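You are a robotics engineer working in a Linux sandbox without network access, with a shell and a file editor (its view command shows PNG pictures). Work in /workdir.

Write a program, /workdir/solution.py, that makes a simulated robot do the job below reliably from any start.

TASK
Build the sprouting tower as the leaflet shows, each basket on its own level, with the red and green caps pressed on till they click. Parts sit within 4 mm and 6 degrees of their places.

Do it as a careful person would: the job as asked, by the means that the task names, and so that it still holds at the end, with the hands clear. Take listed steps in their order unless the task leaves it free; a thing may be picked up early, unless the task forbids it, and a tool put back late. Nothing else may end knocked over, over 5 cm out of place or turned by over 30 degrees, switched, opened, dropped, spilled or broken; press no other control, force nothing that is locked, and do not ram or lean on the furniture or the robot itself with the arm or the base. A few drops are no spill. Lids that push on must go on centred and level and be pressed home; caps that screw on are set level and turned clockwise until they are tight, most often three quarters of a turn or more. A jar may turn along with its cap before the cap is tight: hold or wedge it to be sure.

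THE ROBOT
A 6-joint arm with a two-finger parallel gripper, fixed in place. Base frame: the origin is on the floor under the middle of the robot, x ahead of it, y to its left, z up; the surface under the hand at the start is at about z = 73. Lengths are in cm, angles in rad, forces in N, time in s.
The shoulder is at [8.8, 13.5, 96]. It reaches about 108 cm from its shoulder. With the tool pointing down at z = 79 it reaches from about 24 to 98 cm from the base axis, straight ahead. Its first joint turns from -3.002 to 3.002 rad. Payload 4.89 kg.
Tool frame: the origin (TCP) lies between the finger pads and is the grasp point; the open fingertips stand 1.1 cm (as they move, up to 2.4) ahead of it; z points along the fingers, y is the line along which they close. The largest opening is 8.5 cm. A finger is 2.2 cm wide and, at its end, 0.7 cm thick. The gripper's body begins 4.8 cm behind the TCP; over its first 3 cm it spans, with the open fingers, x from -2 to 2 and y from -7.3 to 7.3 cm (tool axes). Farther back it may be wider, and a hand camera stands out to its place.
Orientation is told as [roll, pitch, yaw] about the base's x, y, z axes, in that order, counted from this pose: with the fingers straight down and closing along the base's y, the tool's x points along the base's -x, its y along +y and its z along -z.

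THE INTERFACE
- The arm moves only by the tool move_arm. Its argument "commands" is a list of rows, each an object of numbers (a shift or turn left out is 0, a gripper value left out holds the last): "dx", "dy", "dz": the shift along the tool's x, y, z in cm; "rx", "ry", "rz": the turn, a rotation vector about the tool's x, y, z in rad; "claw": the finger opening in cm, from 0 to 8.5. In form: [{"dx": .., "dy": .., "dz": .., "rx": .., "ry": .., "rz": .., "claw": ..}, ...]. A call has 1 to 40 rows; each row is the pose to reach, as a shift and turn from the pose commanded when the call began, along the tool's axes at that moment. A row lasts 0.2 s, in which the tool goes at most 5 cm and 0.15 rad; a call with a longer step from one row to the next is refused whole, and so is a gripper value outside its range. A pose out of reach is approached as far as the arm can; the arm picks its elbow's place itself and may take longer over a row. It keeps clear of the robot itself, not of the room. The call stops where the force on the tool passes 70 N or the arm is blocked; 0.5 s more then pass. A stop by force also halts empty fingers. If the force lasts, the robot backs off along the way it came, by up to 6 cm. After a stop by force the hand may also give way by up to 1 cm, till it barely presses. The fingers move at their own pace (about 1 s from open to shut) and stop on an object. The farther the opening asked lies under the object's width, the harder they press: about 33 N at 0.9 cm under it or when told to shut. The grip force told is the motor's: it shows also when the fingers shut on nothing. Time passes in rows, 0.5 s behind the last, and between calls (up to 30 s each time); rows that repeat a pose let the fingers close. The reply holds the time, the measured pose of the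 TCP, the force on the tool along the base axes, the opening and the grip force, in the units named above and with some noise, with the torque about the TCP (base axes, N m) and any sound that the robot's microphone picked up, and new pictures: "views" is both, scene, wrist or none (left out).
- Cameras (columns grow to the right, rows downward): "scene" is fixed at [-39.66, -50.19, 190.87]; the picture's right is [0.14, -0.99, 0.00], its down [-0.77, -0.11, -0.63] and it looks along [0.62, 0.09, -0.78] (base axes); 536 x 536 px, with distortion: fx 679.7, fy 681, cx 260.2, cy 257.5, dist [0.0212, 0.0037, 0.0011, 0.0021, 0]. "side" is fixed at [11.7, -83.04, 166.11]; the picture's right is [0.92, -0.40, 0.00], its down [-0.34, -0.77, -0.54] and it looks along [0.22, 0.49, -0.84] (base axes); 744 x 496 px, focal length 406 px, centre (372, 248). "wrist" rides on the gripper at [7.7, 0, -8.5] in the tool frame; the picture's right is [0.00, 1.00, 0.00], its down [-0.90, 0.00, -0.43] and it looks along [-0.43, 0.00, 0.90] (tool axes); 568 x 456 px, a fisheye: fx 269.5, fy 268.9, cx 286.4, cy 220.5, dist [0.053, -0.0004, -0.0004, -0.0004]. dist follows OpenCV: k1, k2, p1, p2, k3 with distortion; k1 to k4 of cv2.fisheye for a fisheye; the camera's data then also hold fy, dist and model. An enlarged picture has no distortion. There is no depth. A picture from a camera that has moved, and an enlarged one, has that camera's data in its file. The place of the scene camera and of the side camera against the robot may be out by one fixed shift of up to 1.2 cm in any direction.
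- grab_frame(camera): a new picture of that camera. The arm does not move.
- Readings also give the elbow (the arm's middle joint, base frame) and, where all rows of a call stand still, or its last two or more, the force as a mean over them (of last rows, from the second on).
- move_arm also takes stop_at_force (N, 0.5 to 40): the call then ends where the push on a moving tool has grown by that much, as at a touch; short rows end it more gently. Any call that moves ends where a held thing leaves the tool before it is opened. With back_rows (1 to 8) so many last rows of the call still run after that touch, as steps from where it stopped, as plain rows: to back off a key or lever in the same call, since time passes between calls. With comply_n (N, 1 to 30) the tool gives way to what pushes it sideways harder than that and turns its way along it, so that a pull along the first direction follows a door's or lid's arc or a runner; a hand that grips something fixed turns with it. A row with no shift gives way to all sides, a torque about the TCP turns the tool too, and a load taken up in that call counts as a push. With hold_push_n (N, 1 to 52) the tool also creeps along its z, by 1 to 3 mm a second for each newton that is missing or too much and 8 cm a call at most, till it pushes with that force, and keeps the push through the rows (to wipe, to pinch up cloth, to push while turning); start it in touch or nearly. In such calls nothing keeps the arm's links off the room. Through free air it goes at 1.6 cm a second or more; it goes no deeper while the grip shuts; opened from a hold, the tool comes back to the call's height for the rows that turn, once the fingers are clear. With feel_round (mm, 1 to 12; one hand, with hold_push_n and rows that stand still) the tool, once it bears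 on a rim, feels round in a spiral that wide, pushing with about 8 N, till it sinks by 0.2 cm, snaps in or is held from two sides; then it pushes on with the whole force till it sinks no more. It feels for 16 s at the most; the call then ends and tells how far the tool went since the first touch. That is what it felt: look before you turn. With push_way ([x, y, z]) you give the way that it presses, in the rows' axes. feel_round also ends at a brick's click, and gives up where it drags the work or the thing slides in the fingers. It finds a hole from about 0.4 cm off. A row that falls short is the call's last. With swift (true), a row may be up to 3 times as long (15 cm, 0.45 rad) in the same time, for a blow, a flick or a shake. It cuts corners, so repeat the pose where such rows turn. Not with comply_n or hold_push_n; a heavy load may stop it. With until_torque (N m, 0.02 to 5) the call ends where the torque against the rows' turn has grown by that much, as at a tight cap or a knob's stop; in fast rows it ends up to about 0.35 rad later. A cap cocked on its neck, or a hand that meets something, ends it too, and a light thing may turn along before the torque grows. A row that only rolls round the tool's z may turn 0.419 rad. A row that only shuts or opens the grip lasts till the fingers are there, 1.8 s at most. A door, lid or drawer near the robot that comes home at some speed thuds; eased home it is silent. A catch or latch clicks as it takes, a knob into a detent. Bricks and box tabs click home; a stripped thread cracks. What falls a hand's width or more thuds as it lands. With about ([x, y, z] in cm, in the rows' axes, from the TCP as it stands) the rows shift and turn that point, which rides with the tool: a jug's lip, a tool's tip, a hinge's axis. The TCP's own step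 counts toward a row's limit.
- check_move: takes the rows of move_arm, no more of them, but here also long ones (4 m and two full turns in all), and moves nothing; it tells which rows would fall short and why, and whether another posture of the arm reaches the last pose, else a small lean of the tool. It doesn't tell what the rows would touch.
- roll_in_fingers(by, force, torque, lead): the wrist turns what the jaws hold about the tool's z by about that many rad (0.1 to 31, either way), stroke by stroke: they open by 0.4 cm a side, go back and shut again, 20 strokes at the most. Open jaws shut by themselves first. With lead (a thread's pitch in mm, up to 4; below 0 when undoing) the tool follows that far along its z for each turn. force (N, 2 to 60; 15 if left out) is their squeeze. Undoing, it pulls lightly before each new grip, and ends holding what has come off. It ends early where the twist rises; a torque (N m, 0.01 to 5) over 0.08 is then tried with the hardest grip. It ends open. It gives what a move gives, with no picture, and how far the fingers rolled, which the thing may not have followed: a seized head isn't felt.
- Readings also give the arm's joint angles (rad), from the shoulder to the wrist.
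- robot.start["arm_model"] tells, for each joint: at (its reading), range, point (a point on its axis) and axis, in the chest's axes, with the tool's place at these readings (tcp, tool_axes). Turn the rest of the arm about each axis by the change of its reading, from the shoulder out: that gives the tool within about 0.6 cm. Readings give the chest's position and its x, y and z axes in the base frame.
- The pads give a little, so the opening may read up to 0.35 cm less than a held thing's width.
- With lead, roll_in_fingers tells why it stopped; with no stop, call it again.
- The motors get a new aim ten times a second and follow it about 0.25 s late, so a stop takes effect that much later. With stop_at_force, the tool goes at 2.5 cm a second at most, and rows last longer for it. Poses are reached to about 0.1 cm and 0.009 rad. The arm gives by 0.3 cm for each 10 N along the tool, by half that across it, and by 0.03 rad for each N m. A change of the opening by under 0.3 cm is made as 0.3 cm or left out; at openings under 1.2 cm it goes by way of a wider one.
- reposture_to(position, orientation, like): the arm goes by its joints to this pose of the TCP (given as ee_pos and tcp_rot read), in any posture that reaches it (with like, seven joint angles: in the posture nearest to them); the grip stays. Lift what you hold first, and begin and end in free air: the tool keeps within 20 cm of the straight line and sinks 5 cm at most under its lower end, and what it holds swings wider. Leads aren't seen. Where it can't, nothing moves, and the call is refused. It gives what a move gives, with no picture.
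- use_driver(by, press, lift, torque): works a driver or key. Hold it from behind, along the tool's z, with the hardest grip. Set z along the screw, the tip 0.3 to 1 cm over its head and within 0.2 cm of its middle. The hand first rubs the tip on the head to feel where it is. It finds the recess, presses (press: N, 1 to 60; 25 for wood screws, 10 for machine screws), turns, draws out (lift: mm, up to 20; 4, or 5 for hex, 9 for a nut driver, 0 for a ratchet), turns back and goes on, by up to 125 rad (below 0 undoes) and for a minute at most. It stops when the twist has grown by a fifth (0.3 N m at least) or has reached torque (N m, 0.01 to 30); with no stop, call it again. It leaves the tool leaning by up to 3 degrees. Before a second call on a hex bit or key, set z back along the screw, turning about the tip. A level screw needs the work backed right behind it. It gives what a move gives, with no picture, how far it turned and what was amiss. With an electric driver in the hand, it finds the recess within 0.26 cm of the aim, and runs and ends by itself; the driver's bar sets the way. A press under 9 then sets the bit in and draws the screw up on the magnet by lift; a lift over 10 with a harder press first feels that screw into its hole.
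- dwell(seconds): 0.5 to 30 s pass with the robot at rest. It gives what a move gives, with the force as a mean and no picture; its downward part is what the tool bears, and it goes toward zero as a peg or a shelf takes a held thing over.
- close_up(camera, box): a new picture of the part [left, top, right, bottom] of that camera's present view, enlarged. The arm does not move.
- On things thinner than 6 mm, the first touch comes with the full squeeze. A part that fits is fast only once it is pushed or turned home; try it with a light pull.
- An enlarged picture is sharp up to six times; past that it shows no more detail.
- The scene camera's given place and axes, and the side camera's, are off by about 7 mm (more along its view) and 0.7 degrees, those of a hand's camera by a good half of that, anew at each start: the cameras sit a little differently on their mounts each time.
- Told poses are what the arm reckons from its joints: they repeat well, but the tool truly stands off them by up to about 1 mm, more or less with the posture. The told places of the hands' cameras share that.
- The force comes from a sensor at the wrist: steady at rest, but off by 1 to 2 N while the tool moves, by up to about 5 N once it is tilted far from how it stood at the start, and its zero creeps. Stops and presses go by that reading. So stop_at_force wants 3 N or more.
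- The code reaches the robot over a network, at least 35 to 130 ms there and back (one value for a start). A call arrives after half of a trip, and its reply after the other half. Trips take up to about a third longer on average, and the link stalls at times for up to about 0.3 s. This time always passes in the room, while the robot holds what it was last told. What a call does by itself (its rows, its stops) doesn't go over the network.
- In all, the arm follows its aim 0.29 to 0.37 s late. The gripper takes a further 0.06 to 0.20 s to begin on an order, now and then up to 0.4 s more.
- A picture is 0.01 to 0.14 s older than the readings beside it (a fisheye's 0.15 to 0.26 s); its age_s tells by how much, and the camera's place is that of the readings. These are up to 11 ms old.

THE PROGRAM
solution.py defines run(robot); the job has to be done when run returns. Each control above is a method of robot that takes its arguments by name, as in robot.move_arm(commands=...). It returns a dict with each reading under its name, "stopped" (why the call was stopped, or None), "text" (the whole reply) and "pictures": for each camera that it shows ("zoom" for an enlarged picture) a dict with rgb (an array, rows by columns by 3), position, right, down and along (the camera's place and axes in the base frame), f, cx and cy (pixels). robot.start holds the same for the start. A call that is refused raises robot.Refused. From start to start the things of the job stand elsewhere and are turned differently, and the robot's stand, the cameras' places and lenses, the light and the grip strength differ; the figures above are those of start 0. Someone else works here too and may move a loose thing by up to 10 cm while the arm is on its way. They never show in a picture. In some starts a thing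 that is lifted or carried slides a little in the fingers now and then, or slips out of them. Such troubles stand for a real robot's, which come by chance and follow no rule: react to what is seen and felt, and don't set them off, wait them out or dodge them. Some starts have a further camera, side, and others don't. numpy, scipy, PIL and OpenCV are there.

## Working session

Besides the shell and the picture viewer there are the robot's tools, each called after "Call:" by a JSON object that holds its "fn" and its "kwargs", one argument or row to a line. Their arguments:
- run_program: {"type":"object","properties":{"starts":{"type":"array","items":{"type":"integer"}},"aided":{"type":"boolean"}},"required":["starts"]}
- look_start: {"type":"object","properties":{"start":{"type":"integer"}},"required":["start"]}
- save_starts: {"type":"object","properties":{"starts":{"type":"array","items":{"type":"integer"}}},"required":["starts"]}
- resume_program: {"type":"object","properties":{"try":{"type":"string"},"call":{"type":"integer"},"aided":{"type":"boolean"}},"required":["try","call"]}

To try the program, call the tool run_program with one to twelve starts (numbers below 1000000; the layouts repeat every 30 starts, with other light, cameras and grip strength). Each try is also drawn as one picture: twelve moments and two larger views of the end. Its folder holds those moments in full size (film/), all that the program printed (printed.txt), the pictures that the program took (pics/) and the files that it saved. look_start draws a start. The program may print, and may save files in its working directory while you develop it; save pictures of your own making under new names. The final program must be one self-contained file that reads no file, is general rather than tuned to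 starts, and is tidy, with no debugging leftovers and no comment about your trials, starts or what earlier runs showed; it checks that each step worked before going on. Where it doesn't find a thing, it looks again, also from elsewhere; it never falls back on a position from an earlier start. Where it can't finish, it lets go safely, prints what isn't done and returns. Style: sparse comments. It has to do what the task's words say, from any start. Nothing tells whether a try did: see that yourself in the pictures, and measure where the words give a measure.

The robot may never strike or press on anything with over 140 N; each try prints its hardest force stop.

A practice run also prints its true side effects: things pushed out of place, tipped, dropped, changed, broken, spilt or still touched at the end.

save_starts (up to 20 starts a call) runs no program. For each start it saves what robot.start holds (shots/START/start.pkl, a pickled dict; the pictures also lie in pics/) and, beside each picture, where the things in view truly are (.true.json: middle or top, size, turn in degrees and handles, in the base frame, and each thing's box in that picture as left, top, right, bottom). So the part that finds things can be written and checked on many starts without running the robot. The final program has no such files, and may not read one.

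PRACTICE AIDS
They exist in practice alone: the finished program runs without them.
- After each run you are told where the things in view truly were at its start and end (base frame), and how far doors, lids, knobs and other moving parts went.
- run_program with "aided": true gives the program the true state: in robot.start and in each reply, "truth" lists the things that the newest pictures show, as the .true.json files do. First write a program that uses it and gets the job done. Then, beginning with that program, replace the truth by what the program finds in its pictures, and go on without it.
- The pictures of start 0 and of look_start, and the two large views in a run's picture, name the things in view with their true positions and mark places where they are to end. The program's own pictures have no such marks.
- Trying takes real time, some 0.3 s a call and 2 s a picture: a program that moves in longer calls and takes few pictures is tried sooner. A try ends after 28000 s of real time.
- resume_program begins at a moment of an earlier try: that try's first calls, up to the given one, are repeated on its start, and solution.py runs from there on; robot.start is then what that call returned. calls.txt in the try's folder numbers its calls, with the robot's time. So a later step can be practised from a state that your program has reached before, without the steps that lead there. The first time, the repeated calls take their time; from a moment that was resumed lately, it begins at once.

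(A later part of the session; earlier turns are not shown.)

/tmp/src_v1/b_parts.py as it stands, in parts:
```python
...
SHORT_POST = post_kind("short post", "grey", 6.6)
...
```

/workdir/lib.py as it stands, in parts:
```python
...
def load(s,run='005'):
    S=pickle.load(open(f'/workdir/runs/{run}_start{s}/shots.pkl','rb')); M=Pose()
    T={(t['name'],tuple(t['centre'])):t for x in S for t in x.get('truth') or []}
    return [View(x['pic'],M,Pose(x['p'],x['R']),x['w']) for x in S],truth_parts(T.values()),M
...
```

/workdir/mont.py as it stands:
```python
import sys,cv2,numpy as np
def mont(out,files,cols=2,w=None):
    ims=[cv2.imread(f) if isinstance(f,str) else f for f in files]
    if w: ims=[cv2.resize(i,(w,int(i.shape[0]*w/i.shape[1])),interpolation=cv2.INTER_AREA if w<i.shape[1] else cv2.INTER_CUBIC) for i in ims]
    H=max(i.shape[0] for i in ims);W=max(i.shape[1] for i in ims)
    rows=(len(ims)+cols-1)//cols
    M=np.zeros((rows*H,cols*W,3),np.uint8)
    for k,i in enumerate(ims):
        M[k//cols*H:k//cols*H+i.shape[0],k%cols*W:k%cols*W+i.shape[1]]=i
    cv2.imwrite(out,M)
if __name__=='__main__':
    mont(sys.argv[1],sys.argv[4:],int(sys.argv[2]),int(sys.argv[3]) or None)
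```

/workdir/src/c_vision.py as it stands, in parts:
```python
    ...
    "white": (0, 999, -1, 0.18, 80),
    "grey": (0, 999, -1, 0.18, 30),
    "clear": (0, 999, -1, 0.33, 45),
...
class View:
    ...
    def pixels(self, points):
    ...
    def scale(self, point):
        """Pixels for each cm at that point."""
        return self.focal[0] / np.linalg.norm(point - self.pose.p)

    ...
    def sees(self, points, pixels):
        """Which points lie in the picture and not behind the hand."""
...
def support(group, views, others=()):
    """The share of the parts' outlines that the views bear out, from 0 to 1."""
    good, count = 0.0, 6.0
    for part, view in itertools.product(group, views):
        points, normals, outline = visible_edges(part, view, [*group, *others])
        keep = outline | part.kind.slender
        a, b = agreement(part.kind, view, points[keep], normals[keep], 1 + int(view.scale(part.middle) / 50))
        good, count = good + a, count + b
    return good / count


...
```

```bash
cd /workdir && (python c4.py 0 > tmp/c40.txt 2>&1 & python c4.py 1 > tmp/c41.txt 2>&1; wait; cat tmp/c40.txt tmp/c41.txt)
```

```text
0 0.04  green:0.89 purple:0.85 yellow:0.97 dish:0.85,0.84 dome:0.90 red cap:0.91,0.90 green cap:0.91,0.83,0.73 long:0.85,0.84,0.82 short:0.71,0.68,0.58 [ 0.3  1.8  1.  19.3]
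3 0.09  green:0.94(0.3) purple:0.86(0.3) yellow:0.97(0.3) dish:0.87,0.87(0.3) dome:0.96(0.3) red cap:0.92,0.79 green cap:0.89,0.88,0.79 long:0.85,0.82,0.79 short:0.57(0.3) MISS MISS [ 0.2  1.5  0.7 17.9]
7 0.07  green:0.96(0.3) purple:0.80 yellow:0.97(0.3) dish:0.87,0.85 dome:0.93 red cap:0.94,0.91 green cap:0.87,0.83,0.78 long:0.83,0.79,0.74 short:0.62,0.58 MISS [ 0.1  1.6  0.7 18.8]
13 0.09  green:0.95(0.3) purple:0.70 yellow:0.97 dish:0.89(0.3),0.86(0.3) dome:0.92 red cap:0.90,0.81 green cap:0.83,0.78,0.76 long:0.84,0.77,0.71 short:0.64,0.57 MISS [ 0.2  1.5  0.9 19.9]
17 0.08  green:0.93 purple: MISS yellow:0.98 dish:0.87,0.86 dome: MISS red cap:0.90,0.87 green cap:0.92,0.78,0.74 long:0.82,0.80,0.77 short:0.62,0.60 MISS [ 0.3  1.5  0.7 20.5]
2 0.08  green:0.90 purple:0.68 yellow:0.96 dish:0.85,0.83 dome:0.79 red cap:0.85 MISS green cap:0.86,0.79 MISS long:0.84,0.79,0.78 short: MISS MISS MISS [ 0.2  1.5  0.8 19.7]
1 0.03  green:0.94 purple:0.69 yellow:0.98 dish:0.84(0.3),0.84(0.3) dome:0.91 red cap:0.94,0.90 green cap:0.83,0.79,0.78 long:0.83,0.81,0.73 short:0.61,0.61 MISS [ 0.3  1.8  1.  21.9]
4 0.16  green:0.80 purple:0.68 yellow:0.97 dish:0.83(0.3),0.84(0.3) dome: MISS red cap:0.87,0.86 green cap:0.81,0.73 MISS long:0.80,0.78,0.81 short:0.60,0.59 MISS [ 0.2  1.6  0.9 20.1]
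10 0.1  green:0.81 purple:0.79 yellow:0.93(0.3) dish:0.84(0.3),0.86(0.3) dome:0.68 red cap:0.89,0.88(0.3) green cap:0.84,0.79,0.77 long:0.85,0.84,0.77 short:0.61 MISS MISS [ 0.3  1.5  0.9 21.5]
16 0.08  green:0.94(0.3) purple:0.64 yellow:0.94(0.3) dish:0.92,0.92 dome:0.92 red cap:0.90,0.89 green cap:0.78,0.72,0.67 long:0.83,0.70,0.64 short:0.00?,0.70,0.70 [ 0.2  1.5  0.7 21.7]
18 0.07  green:0.94 purple:0.85 yellow:0.95 dish:0.84,0.82 dome:0.91 red cap:0.87,0.82 green cap:0.94,0.86,0.79 long:0.82,0.75,0.76 short:0.59,0.58,0.56 [ 0.2  1.5  0.7 20.4]
12 0.05  green:0.90 purple:0.76(0.4) yellow:0.97 dish:0.85,0.79 dome:0.91 red cap:0.83,0.68 green cap:0.82,0.79,0.75 long:0.77,0.69,0.69 short:0.60,0.60 MISS [ 0.2  1.5  0.8 19.5]
```

```bash
cd /workdir && cat t3.py t3b.py | head -80; cat runs/008_start1/printed.txt | head -60; head -c 1500 runs/009_start0/printed.txt; ls runs/009_start0
```

```text
from lib import *
import re,collections
O=pickle.load(open('runs/009_start0/probe.pkl','rb'))
C=collections.defaultdict(list); ok=[]
for J,t in O:
    m=re.search(r'\(row (\d+): ([^;]*)',t)
    if not m:
        ok+=list(J); 
        if 'every' not in t: print(t[:100])
        continue
    k=int(m.group(1))-1; C[m.group(2)].append(J[k]); ok+=list(J[:k])
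ok=np.array(ok)
for k,v in C.items():
    v=np.array(v); print(k,len(v),'min',v.min(0),'max',v.max(0), 'stretch',np.percentile([stretch(hand_at(j)) for j in v],[0,50,100]))

N='first reach z pitch roll spin'.split(); ims=[]; cols=[(0,0,255),(255,0,0),(0,160,0),(0,150,255),(200,0,200),(0,0,0)]
for i,j in [(3,4),(5,4),(0,4),(1,4),(1,3),(0,1)]:
    im=np.full((330,400,3),255,np.uint8); lo,hi=ok[:,[i,j]].min(0),ok[:,[i,j]].max(0)
    f=lambda p:(int(15+370*(p[i]-lo[0])/(hi[0]-lo[0])),int(315-290*(p[j]-lo[1])/(hi[1]-lo[1])))
    for p in ok: cv2.circle(im,f(p),0,(190,190,190))
    for c,(k,v) in zip(cols,C.items()):
        for p in v: cv2.circle(im,f(p),2,c,-1)
    cv2.putText(im,f'x {N[i]} {lo[0]:.1f}..{hi[0]:.1f}  y {N[j]} {lo[1]:.1f}..{hi[1]:.1f}',(4,14),0,.45,(0,0,0)); ims.append(im)
cv2.imwrite('/tmp/a.png',np.vstack([np.hstack(ims[:3]),np.hstack(ims[3:])]))
exec(open('t3.py').read().split("for k,v in C.items():")[0])
def upper(j):
    w=wrist_points(hand_at(j))[2]-SHOULDER; r=w@heading(j[0]); d=np.hypot(r,w[2])
    return np.pi/2-np.arctan2(w[2],r)-np.arccos(np.clip((42.5**2+d*d-39.2**2)/(2*42.5*d),-1,1))
B=np.array(C["the arm would meet the robot's body"])
for j in sorted(B,key=lambda j:(j[0]>-1.8,upper(j))): print(j,'upper %.2f stretch %.0f'%(upper(j),stretch(hand_at(j))))
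o=ok[ok[:,0]<-1.85]; U=np.array([upper(j) for j in o])
for a in np.arange(-.6,1.4,.2):
    k=(U>a)&(U<a+.2)
    if k.any(): print('%.1f'%a,o[k,0].min().round(2),end='; ')
print(); print('ok roll min',np.sort(ok[:,4])[:8], 'ok stretch min',np.sort([stretch(hand_at(j)) for j in ok])[:10])
for s in range(20):
    f=glob.glob(f'shots/{s}/**/*scene.true.json',recursive=True)[0]; d=json.load(open(f)); L=d if isinstance(d,list) else d['things']
    v=[(posture(Pose(t['centre'],hand_axes(0)))[0],t['name'],t['centre'][:2]) for t in L]
    print(s,'%.2f'%min(v)[0],min(v)[1:],end=' | ')
[52] TROUBLE in travel the arm stopped on its way: stopped in row 7: the held thing left the tool; the commanded pose is now the measured one
[53] lost long post [52.51 -3.8  94.88]
[57] took in [('long post', [45.0, -2.6, 74.0], 1.6)]
[126] moved long post [59.36 -3.83 75.87] [59.22 -6.15 74.31]
[382] lost short post [ 39.54 -15.77  90.5 ]
[382] TROUBLE in place the short post did not stay on its seat
[387] took in [('short post', [44.1, -34.9, 77.5], 0.0)]
[392] lost short post [ 44.1  -34.86  77.52]
[392] TROUBLE in study the short post is not where it was
[397] took in []
[401] took in []
[405] took in []
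[409] took in [('short post', [66.6, -12.8, 78.1], 0.0)]
[413] moved short post [ 66.6  -12.8   78.06] [71.02 -7.03 78.23]
[418] lost short post [71.02 -7.03 78.23]
[418] TROUBLE in study the short post is not where it was
[423] took in []
[427] took in []
[431] took in []
[435] took in [('short post', [66.7, -12.7, 77.9], 0.0)]
[440] lost short post [ 66.69 -12.65  77.9 ]
[440] TROUBLE in study the short post is not where it was
[445] took in []
[449] took in []
[453] took in []
[457] took in [('short post', [66.7, -12.7, 77.9], 0.0)]
[462] lost short post [ 66.75 -12.72  77.92]
[462] TROUBLE in study the short post is not where it was
[467] took in []
[471] took in []
[475] took in []
[479] took in [('short post', [66.9, -12.6, 77.8], 0.0)]
[484] lost short post [ 66.88 -12.59  77.85]
[484] TROUBLE in study the short post is not where it was
[489] took in []
[493] took in []
[497] took in []
[501] took in [('short post', [66.9, -12.7, 77.9], 0.0)]
[506] lost short post [ 66.92 -12.74  77.88]
[506] TROUBLE in study the short post is not where it was
[511] took in []
[515] took in []
[519] took in []
[523] took in [('short post', [66.5, -12.8, 78.1], 0.0)]
[527] moved short post [ 66.46 -12.77  78.15] [71.18 -7.23 77.85]
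[532] lost short post [71.18 -7.23 77.85]
[532] TROUBLE in study the short post is not where it was
[537] took in []
[541] took in []
[545] took in []
[549] took in [('short post', [66.9, -12.7, 77.8], 0.0)]
[554] lost short post [ 66.89 -12.66  77.84]
[554] TROUBLE in study the short post is not where it was
[559] took in []
[563] took in []
[567] took in []
[571] took in []
[575] took in []
[579] took in []
[583] took in []
{'at': [-0.20735, -0.00995, 0.0, 1.7544, 1.7455, 1.57062, -0.20735], 'range': [[-2.96706, 2.96706], [-1.65806, 1.95477], [0.0, 0.0], [0.03491, 2.86234], [-1.15192, 4.76475], [-2.96706, 2.96706], [-3.05433, 3.05433]], 'point': [[6.0, 0.0, 0.0], [8.84, 13.5, 0.0], [8.84, 13.5, 0.0], [5.73, 0.77, 42.5], [43.51, -7.18, 35.73], [46.13, 5.25, 35.73], [55.93, 3.19, 25.74]], 'axis': [[0.0, 0.0, 1.0], [0.2059, 0.9786, 0.0], [0.0, 0.0, 0.0], [0.2059, 0.9786, 0.0], [-0.2059, -0.9786, 0.0], [-0.9786, 0.2059, -0.001], [0.0011, 0.0, -1.0]], 'slides': [False, False, False, False, False, False, False], 'tcp': [55.94, 3.19, 11.53], 'tool_axes': [[-1.0, 0.0001, -0.0011], [0.0001, 1.0, 0.0], [0.0011, 0.0, -1.0]]}
calls.txt
film
film.png
pics
printed.txt
probe.pkl
solution.py
```

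```bash
cd /workdir && sed -i 's/keep = outline | part.kind.slender/keep = outline | (part.kind.slender and view.scale(part.middle) > 20)/' src/c_vision.py && (python c4.py 0 > tmp/c40.txt 2>&1 & python c4.py 1 > tmp/c41.txt 2>&1; wait; cat tmp/c40.txt tmp/c41.txt | cut -c1-230); diff /tmp/src_v1/c_vision.py src/c_vision.py | head -70
```

```text
0 0.04  green:0.89 purple:0.85 yellow:0.97 dish:0.85,0.84 dome:0.90 red cap:0.91,0.90 green cap:0.91,0.83,0.73 long:0.90,0.87,0.86 short:0.76,0.75,0.65 [ 0.3  1.7  0.8 19. ]
3 0.09  green:0.94(0.3) purple:0.86(0.3) yellow:0.97(0.3) dish:0.87,0.87(0.3) dome:0.96(0.3) red cap:0.92,0.79 green cap:0.90,0.88,0.87 long:0.92,0.86,0.85 short:0.62(0.3) MISS MISS [ 0.2  1.5  0.9 17.6]
7 0.07  green:0.96(0.3) purple:0.80 yellow:0.97(0.3) dish:0.87,0.85 dome:0.93 red cap:0.94,0.94 green cap:0.87,0.87,0.83 long:0.86,0.80,0.73 short:0.69,0.63 MISS [ 0.1  1.5  0.7 18.6]
13 0.09  green:0.95(0.3) purple:0.70 yellow:0.97 dish:0.89(0.3),0.86(0.3) dome:0.92 red cap:0.94,0.90 green cap:0.86,0.78,0.77 long:0.87,0.78,0.71 short:0.69,0.63 MISS [ 0.2  1.5  0.7 19.3]
17 0.08  green:0.93 purple: MISS yellow:0.98 dish:0.87,0.86 dome: MISS red cap:0.90,0.88 green cap:0.92,0.81,0.81 long:0.84,0.81,0.79 short:0.69,0.68,0.60 [ 0.3  1.5  0.9 19.2]
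2 0.08  green:0.90 purple:0.68 yellow:0.96 dish:0.85,0.83 dome:0.79 red cap:0.90 MISS green cap:0.88,0.87,0.50 long:0.87,0.81,0.80 short:0.60,0.55 MISS [ 0.2  1.6  0.8 20. ]
1 0.03  green:0.94 purple:0.69 yellow:0.98 dish:0.84(0.3),0.84(0.3) dome:0.91 red cap:0.94,0.93 green cap:0.89,0.86,0.79 long:0.85,0.84,0.75 short:0.68,0.68,0.61 [ 0.3  1.7  0.7 21.3]
4 0.16  green:0.80 purple:0.68 yellow:0.97 dish:0.83(0.3),0.84(0.3) dome: MISS red cap:0.91,0.91 green cap:0.87,0.75 MISS long:0.82,0.84,0.78 short:0.65,0.63,0.59 [ 0.2  1.5  0.9 19.4]
10 0.1  green:0.81 purple:0.79 yellow:0.93(0.3) dish:0.84(0.3),0.86(0.3) dome:0.68 red cap:0.94,0.93(0.3) green cap:0.84,0.83,0.80 long:0.87,0.86,0.80 short:0.66,0.58 MISS [ 0.2  1.5  0.7 20.1]
16 0.08  green:0.94(0.3) purple:0.64 yellow:0.94(0.3) dish:0.92,0.92 dome:0.92 red cap:0.93,0.93 green cap:0.84,0.79,0.73 long:0.87,0.71,0.65 short:0.77,0.77,0.00? [ 0.2  1.5  0.9 21.2]
18 0.07  green:0.94 purple:0.85 yellow:0.95 dish:0.84,0.82 dome:0.91 red cap:0.91,0.88 green cap:0.94,0.90,0.79 long:0.83,0.76,0.79 short:0.62,0.61,0.60 [ 0.2  1.5  0.8 19.6]
12 0.05  green:0.90 purple:0.76(0.4) yellow:0.97 dish:0.85,0.79 dome:0.91 red cap:0.86,0.78 green cap:0.86,0.82,0.79 long:0.80,0.70,0.68 short:0.65,0.62 MISS [ 0.3  1.5  0.8 19.3]
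101c101,102
<             self.maps[0] = np.array([np.clip((power[k] - 1.4 * power[k - BINS // 2] - 0.7) / 5, 0, 1)
---
>             soft = [cv2.GaussianBlur(layer, (0, 0), 4) for layer in power]
>             self.maps[0] = np.array([np.clip((power[k] - np.maximum(1.4 * power[k - BINS // 2], soft[k]) - 0.7) / 4, 0, 1)
224c225,226
<         a, b = agreement(part.kind, view, points[outline], normals[outline], 1 + int(view.scale(part.middle) / 40))
---
>         keep = outline | (part.kind.slender and view.scale(part.middle) > 20)
>         a, b = agreement(part.kind, view, points[keep], normals[keep], 1 + int(view.scale(part.middle) / 50))
236c238
< def rummage(group, views, spread, axes=np.eye(3), others=()):
---
> def rummage(group, views, spread, axes, others, rng):
238d239
<     rng = np.random.default_rng(0)
292c293
< def locate(group, views, spread, axes=np.eye(3), others=()):
---
> def locate(group, views, spread, axes=np.eye(3), others=(), tries=2):
294,296c295,307
<     rummage(group, views, spread, axes, others)
<     fit(group, views, np.array(spread) / 2, axes, others)
<     return support(group, views, others)
---
>     rng, results = np.random.default_rng(0), []
>     for k in range(tries):
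>         trial = [part.copy() for part in group]
>         if k:
>             rummage(trial, views, spread, axes, others, rng)
>         fit(trial, views, np.array(spread) / 2, axes, others)
>         twist = np.r_[(trial[0].middle - group[0].middle) @ axes, turn_of(trial[0].pose.R @ group[0].pose.R.T) @ axes]
>         score = support(trial, views, others)
>         results.append((score - 0.03 * np.sum((twist / np.maximum(spread, 0.01)) ** 2), score, trial))
>     _, score, trial = max(results, key=lambda result: result[0])
>     for part, found in zip(group, trial):
>         part.pose = found.pose
>     return score
```

```bash
cd /workdir && cat > t7.py <<'E'
from lib import *
ims=[]
for s in (3,2,13,10):
    V,T,M=load(s); P=[p for p in T if p.kind is SHORT_POST]
    c=np.mean([p.middle for p in P],0)
    for v in V[:6]:
        px=v.pixels(c)
        if v.sees(c[None],px[None])[0]:
            u,w=px.astype(int); im=cv2.copyMakeBorder(np.uint8(v.image[...,::-1]),60,60,60,60,0)[w:w+120,u:u+120]
            ims.append(cv2.resize(im,None,fx=2,fy=2,interpolation=cv2.INTER_CUBIC)); cv2.putText(ims[-1],f'{s} {v.scale(c):.1f}',(3,15),0,.5,(0,255,255))
mont('tmp/a.png',ims,6,240)
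E
python t7.py
```

```text
(no output)
```

View /workdir/tmp/a.png

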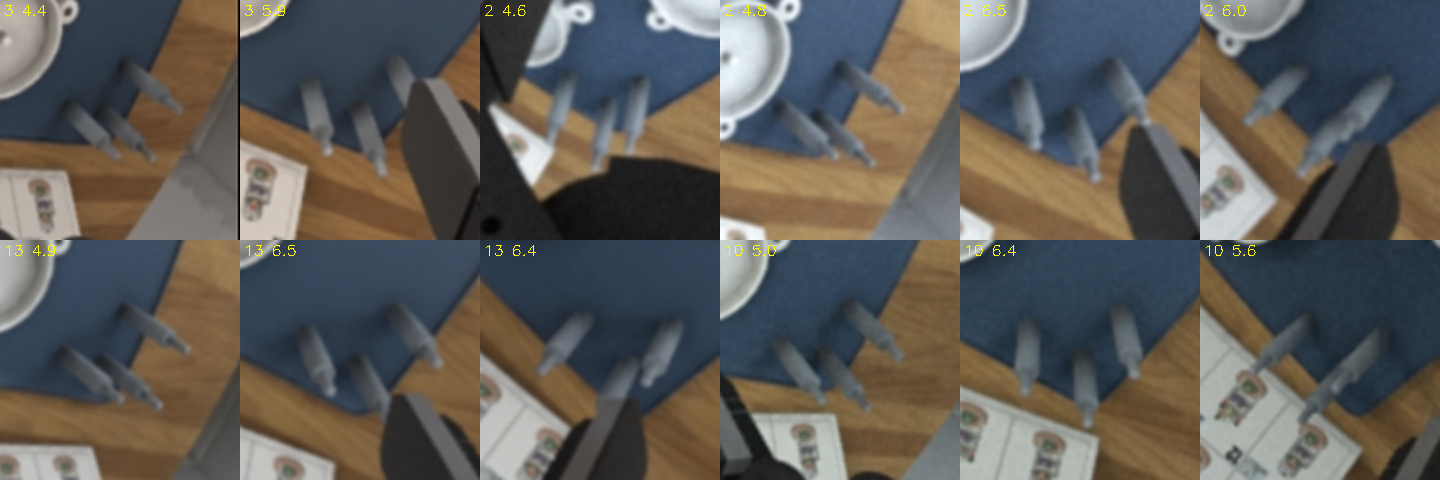

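```bash
cd /workdir && grep -h -i "reach" runs/008_start*/log.txt runs/007_start0/log.txt | grep -v "] check" | cut -c1-330 | head -8; echo; grep -h "] check" runs/008_start*/log.txt | sed 's/^\[[0-9]*\] //; s/[0-9.]\+/N/g' | sort | uniq -c | sort -rn | head; echo; sed -n '/^\[5[2-9]\]/,/^\[140\]/p' runs/008_start1/log.txt | grep -v "] check" | cut -c1-200 | head -60
```

```text
[475] move  t 726.1 [  9.04 -62.09  81.18] F [-0.2, -0.9, 0.7] w 3.6 0.0 out of reach, approached as far as the arm can: row 10 (row 10: the arm would meet the robot's body; short by 0.3 cm and 0.052 rad)
[476] move  t 727.3 [  9.03 -62.09  81.27] F [-0.7, -0.9, 0.6] w 3.6 0.1 out of reach, approached as far as the arm can: row 2 (row 2: the arm would meet the robot's body; short by 0.6 cm and 0.0 rad)
[492] move  t 736.2 [  9.07 -62.07  80.88] F [-0.2, -1.0, 0.5] w 3.6 0.0 out of reach, approached as far as the arm can: row 11 (row 11: the arm would meet the robot's body; short by 0.7 cm and 0.14 rad)
[493] move  t 737.3 [  9.06 -62.07  80.98] F [-0.1, -0.9, 0.4] w 3.6 0.0 out of reach, approached as far as the arm can: row 2 (row 2: the arm would meet the robot's body; short by 0.6 cm and 0.0 rad)
[509] move  t 746.3 [  9.02 -61.98  80.85] F [-0.4, -1.0, 0.2] w 3.6 0.0 out of reach, approached as far as the arm can: row 11 (row 11: the arm would meet the robot's body; short by 0.7 cm and 0.14 rad)
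[521] move  t 749.1 [  9.01 -61.98  80.85] F [-0.2, -1.1, 0.8] w 3.6 0.0 out of reach, approached as far as the arm can: row 2 (row 2: the arm would meet the robot's body; short by 0.5 cm and 0.052 rad)
[524] move  t 755.3 [  8.9  -60.7   78.37] F [-0.5, -1.1, 0.4] w 2.0 26.8 out of reach, approached as far as the arm can: row 1 (row 1: the arm would meet the robot's body; short by 1.0 cm and 0.0 rad)
[526] move  t 756.5 [  8.89 -60.71  78.37] F [-0.2, -1.3, 0.2] w 2.0 26.5 out of reach, approached as far as the arm can: row 1 (row 1: the arm would meet the robot's body; short by 1.0 cm and 0.0 rad)

     13 check would fall short: row N, N (row N: joint N at its end (N is at the shoulder); short by N cm and N rad; another posture of th
      6 check would fall short: row N, N (row N: the arm would meet the robot's body; short by N cm and N rad; another posture of the arm 
      4 check would fall short: row N (row N: the arm would meet the robot's body; short by N cm and N rad; another posture of the arm rea
      3 check would fall short: row N, N, N (row N: the arm would meet the robot's body; short by N cm and N rad; no clear posture reaches
      1 check would fall short: row N, N, N, N, N (row N: the arm would meet the robot's body; short by N cm and N rad; another posture of 

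[52] move  t 115.7 [52.56 -3.83 95.33] F [0.8, 0.2, -0.1] w 0.84 0.1 stopped in row 7: the held thing left the tool; the commanded pose is now the measured one
[52] TROUBLE in travel the arm stopped on its way: stopped in row 7: the held thing left the tool; the commanded pose is now the measured one
[53] lost long post [52.51 -3.8  94.88]
[57] took in [('long post', [45.0, -2.6, 74.0], 1.6)]
[59] move 3.4000000000000004 t 127.2 [54.74  4.43 95.56] F [0.2, 0.0, -0.7] w 3.43 0.1 
[62]  fit study long post 1 0.97 [55.89  4.29 73.44] d [ 0.1   0.02 -0.18] [-0. -0.  0.] view 62
[65] move {'stop_at_force': 5} t 135.9 [55.84  4.27 81.54] F [0.7, 0.2, 0.1] w 3.43 0.0 
[66] move 0.9 t 137.5 [55.84  4.27 81.54] F [0.6, 0.3, 0.2] w 1.8 27.2 
[67] picked long post posture [-0.19 48.18 84.54 -0.    0.    0.19] stretch 40
[70]  fit check_hold long post 1 0.85 [ 51.26 -19.17  80.34] d [-0.03 -0.01 -0.04] [-0.1 -0.  -0. ] view 70
[70]  fit line_up pin 1 0.89 [ 51.28 -19.24  76.2 ] d [ 0.01 -0.05  0.  ] [-0.  0.  0.] view 70
[70] seat [ 51.28 -19.24  76.2 ] hand z 84.2
[72] move {'stop_at_force': 5} t 149.6 [ 51.28 -19.26  84.24] F [1.0, 0.2, -0.2] w 1.8 26.6 stopped in row 18: touch
[73] move 2.8 t 151.1 [ 51.28 -19.26  84.24] F [0.9, 0.2, -0.1] w 2.83 0.0 
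[75]  fit sits long post 1 0.90 [ 51.28 -19.22  76.22] d [-0.01  0.02  0.02] [-0.1 -0.1  0. ] view 75
[75] === state saved; tower 2 long post real 174 sim 153.6
[77] move 3.4000000000000004 t 155.5 [ 51.24 -19.18  91.32] F [0.9, 0.0, -0.5] w 3.43 0.1 
[80]  fit study long post 1 0.97 [56.13 -3.54 73.44] d [ 0.05 -0.04 -0.23] [ 0. -0.  0.] view 80
[83] move {'stop_at_force': 5} t 164.8 [56.15 -3.5  81.52] F [0.6, -0.2, 0.1] w 3.43 0.0 
[84] move 0.9 t 166.5 [56.14 -3.5  81.52] F [0.5, -0.1, 0.5] w 1.73 26.1 
[85] picked long post posture [-0.34 48.42 84.56  0.    0.   -0.7 ] stretch 40
[88]  fit check_hold long post 1 0.74 [ 39.54 -15.71  80.24] d [-0.03  0.03 -0.05] [ 0.2  0.  -0. ] view 88
[88]  fit check_hold long post 1 0.61 [ 39.86 -16.31  78.68] d [-0.71  0.01  1.51] [  0.4 -12.7  -0. ] view 88
[88]  fit line_up pin 1 0.89 [ 39.49 -15.77  76.2 ] d [ 0.02 -0.03  0.  ] [-0. -0.  0.] view 88
[88] seat [ 39.49 -15.77  76.2 ] hand z 84.17
[90] move {'stop_at_force': 5} t 178.0 [ 39.48 -15.8   84.21] F [1.0, 0.9, 0.8] w 1.73 26.1 stopped in row 17: touch
[91] move 2.73 t 179.4 [ 39.48 -15.8   84.21] F [1.1, 0.6, 0.1] w 2.71 0.0 
[93]  fit sits long post 1 0.93 [ 39.5  -15.79  76.13] d [ 0.01 -0.02 -0.07] [0.2 0.  0. ] view 93
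[93] === state saved; tower 3 long post real 211 sim 181.9
[96]  fit study long post 1 0.81 [50.78 -2.42 74.35] d [0.16 0.24 0.3 ] [-0.  -0.   1.7] view 96
[103] move 3.4000000000000004 t 188.3 [50.69 -2.93 87.19] F [0.8, 0.4, -0.2] w 3.41 0.1 
[106]  fit study long post 1 0.78 [50.58 -2.44 74.45] d [-0.2  -0.02  0.11] [ 0.  -0.  -0.1] view 106
[114] move {'stop_at_force': 5} t 196.0 [44.66 -2.53 76.27] F [0.5, 0.3, -0.1] w 3.41 0.0 
[115] move 0.9 t 197.7 [44.66 -2.53 76.28] F [0.5, 0.3, 0.1] w 1.75 30.5 
[116] picked long post posture [-0.42 36.36 79.25 -0.   -0.    0.43] stretch 27
[119]  fit check_hold long post 1 0.94 [64.92 -3.93 78.06] d [ 0.05 -0.04 -0.73] [-0.  -6.5  0. ] view 119
[122] move {'stop_at_force': 4} t 205.3 [59.23 -3.81 77.62] F [1.1, 0.0, -0.6] w 1.75 29.1 stopped in row 6: touch
[123] move 2.75 t 206.6 [59.24 -3.81 77.65] F [0.8, -0.6, -0.4] w 2.71 0.1 
[126]  refresh long post 0.20 [64.96 -3.82 75.94]
[126] moved long post [59.36 -3.83 75.87] [59.22 -6.15 74.31]
[127]  fit study long post 1 0.96 [64.8  -5.94 74.4 ] d [-0.01  0.02  0.09] [-0.   0.   0.1] view 127
[132] move 3.4000000000000004 t 213.8 [65.08 -4.3  87.19] F [0.2, 0.6, -0.6] w 3.41 0.1 
[135]  fit study long post 1 0.94 [64.8  -5.93 74.46] d [0.   0.   0.06] [ 0. -0.  0.] view 135
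[141] move {'stop_at_force': 5} t 222.0 [57.78 -6.19 76.43] F [0.0, 0.5, 0.8] w 3.41 0.1 
[142] move 0.9 t 223.7 [57.78 -6.2  76.44] F [0.7, 0.2, 1.2] w 1.8 30.7 
[143] picked long post posture [-0.51 37.26 79.4  -0.48  0.28  0.48] stretch 28
[146]  fit check_hold long post 1 0.96 [59.5  -5.89 76.5 ] d [-0.02 -0.   -0.04] [-0.3 -0.2  0. ] view 146
[147] move {'stop_at_force': 4} t 233.5 [61.45 -5.93 80.69] F [1.0, 0.5, -0.7] w 1.8 30.6 stopped in row 13: touch
[148] move 2.8 t 234.9 [61.45 -5.93 80.69] F [1.0, 0.1, -1.0] w 2.76 0.1 
[151] move 3.4000000000000004 t 239.0 [61.41 -5.9  88.5 ] F [0.5, 0.3, -1.6] w 3.36 0.0 
[154]  fit study long post 1 0.97 [59.65 -5.93 73.41] d [ 0.18 -0.01 -0.09] [-0. -0.  0.] view 154
[157] move {'stop_at_force': 5} t 249.4 [59.65 -5.95 81.52] F [0.6, 0.3, -0.2] w 3.36 0.0 
[158] move 0.9 t 251.1 [59.64 -5.95 81.52] F [0.4, 0.6, -0.2] w 1.73 24.5 
[159] picked long post posture [-0.36 52.27 84.51  0.   -0.    0.1 ] stretch 44
[162]  fit check_hold long post 1 0.74 [ 42.35 -27.75  80.33] d [ 0.04 -0.05 -0.1 ] [-0. -0.  0.] view 162
[162]  fit check_hold long post 1 0.67 [ 42.98 -27.88  78.85] d [-0.61  0.    1.38] [ -0.9 -11.    0. ] view 162
[162]  fit line_up pin 1 0.75 [ 42.41 -27.7   76.2 ] d [ 0.04 -0.01  0.  ] [-0.  0.  0.] view 162
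[162] seat [ 42.41 -27.7   76.2 ] hand z 84.12
[164] move {'stop_at_force': 5} t 263.4 [ 42.51 -27.66  84.22] F [0.9, 0.6, -0.4] w 1.73 25.4 stopped in row 17: touch
[165] move 2.73 t 264.9 [ 42.51 -27.66  84.22] F [0.8, 0.5, -0.5] w 2.71 0.0 grep: runs/007_start0/log.txt: No such file or directory
```

```bash
cd /workdir && sed -i 's/soft = \[cv2.GaussianBlur(layer, (0, 0), 4) for layer in power\]/soft = [cv2.GaussianBlur(layer, (0, 0), 4) * (self.fisheye is None) for layer in power]/; s/"grey": (0, 999, -1, 0.18, 30)/"grey": (0, 999, -1, 0.26, 30)/' src/c_vision.py && (python c4.py 0 > tmp/c40.txt 2>&1 & python c4.py 1 > tmp/c41.txt 2>&1; wait; cat tmp/c40.txt tmp/c41.txt | cut -c1-230 | sed 's/(0.3)//g; s/\[.*//')
```

```text
0 0.05  green:0.97 purple:0.97 yellow:0.97 dish:0.91,0.90 dome:0.94 red cap:0.91,0.91 green cap:0.91,0.88,0.79 long:0.94,0.91,0.89 short:0.84,0.83,0.77 
3 0.09  green:0.97 purple:0.96 yellow:0.97 dish:0.93,0.92 dome:0.97 red cap:0.92,0.81 green cap:0.90,0.90,0.89 long:0.96,0.90,0.89 short:0.71,0.63,0.60 
7 0.07  green:0.98 purple:0.95 yellow:0.97 dish:0.92,0.91 dome:0.95 red cap:0.94,0.94 green cap:0.92,0.89,0.86 long:0.90,0.85,0.79 short:0.75,0.72,0.68 
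13 0.08  green:0.98 purple:0.93 yellow:0.98 dish:0.94,0.92 dome:0.94 red cap:0.94,0.92 green cap:0.89,0.89,0.87 long:0.89,0.83,0.75 short:0.80,0.70,0.68(0.5) 
17 0.06  green:0.97 purple: MISS yellow:0.98 dish:0.92,0.92 dome: MISS red cap:0.90,0.89 green cap:0.92,0.89,0.82 long:0.86,0.85,0.84 short:0.78,0.78,0.72 
2 0.1  green:0.97 purple:0.92 yellow:0.97 dish:0.92,0.91 dome:0.89 red cap:0.90 MISS green cap:0.92,0.88,0.69 long:0.89,0.87,0.86 short:0.76,0.72,0.69 
1 0.1  green:0.98 purple:0.93 yellow:0.98 dish:0.92,0.91 dome:0.93 red cap:0.94,0.94 green cap:0.92,0.91,0.88 long:0.87,0.86,0.81 short:0.81,0.72,0.72 
4 0.49  green:0.96 purple:0.94 yellow:0.98 dish:0.92,0.89 dome: MISS red cap:0.92,0.91 green cap:0.89,0.88,0.62 long:0.85,0.88,0.82 short:0.74,0.72,0.68 
10 0.08  green:0.97 purple:0.95 yellow:0.98 dish:0.89,0.92 dome:0.80 red cap:0.94,0.93 green cap:0.90,0.88,0.87 long:0.92,0.90,0.83 short:0.74,0.66,0.65? 
16 0.05  green:0.98 purple:0.90 yellow:0.97 dish:0.97,0.95 dome:0.96 red cap:0.93,0.93 green cap:0.88,0.88,0.77 long:0.88,0.73,0.67 short:0.14?,0.83,0.83 
18 0.07  green:0.98 purple:0.95 yellow:0.98 dish:0.92,0.90 dome:0.95 red cap:0.91,0.89 green cap:0.94,0.92,0.81 long:0.86,0.83,0.80 short:0.80,0.76,0.71 
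12 0.06  green:0.98 purple:0.93 yellow:0.98 dish:0.91,0.88 dome:0.96 red cap:0.86,0.80 green cap:0.91,0.90,0.90 long:0.82,0.75,0.74 short:0.76,0.74,0.68 
```

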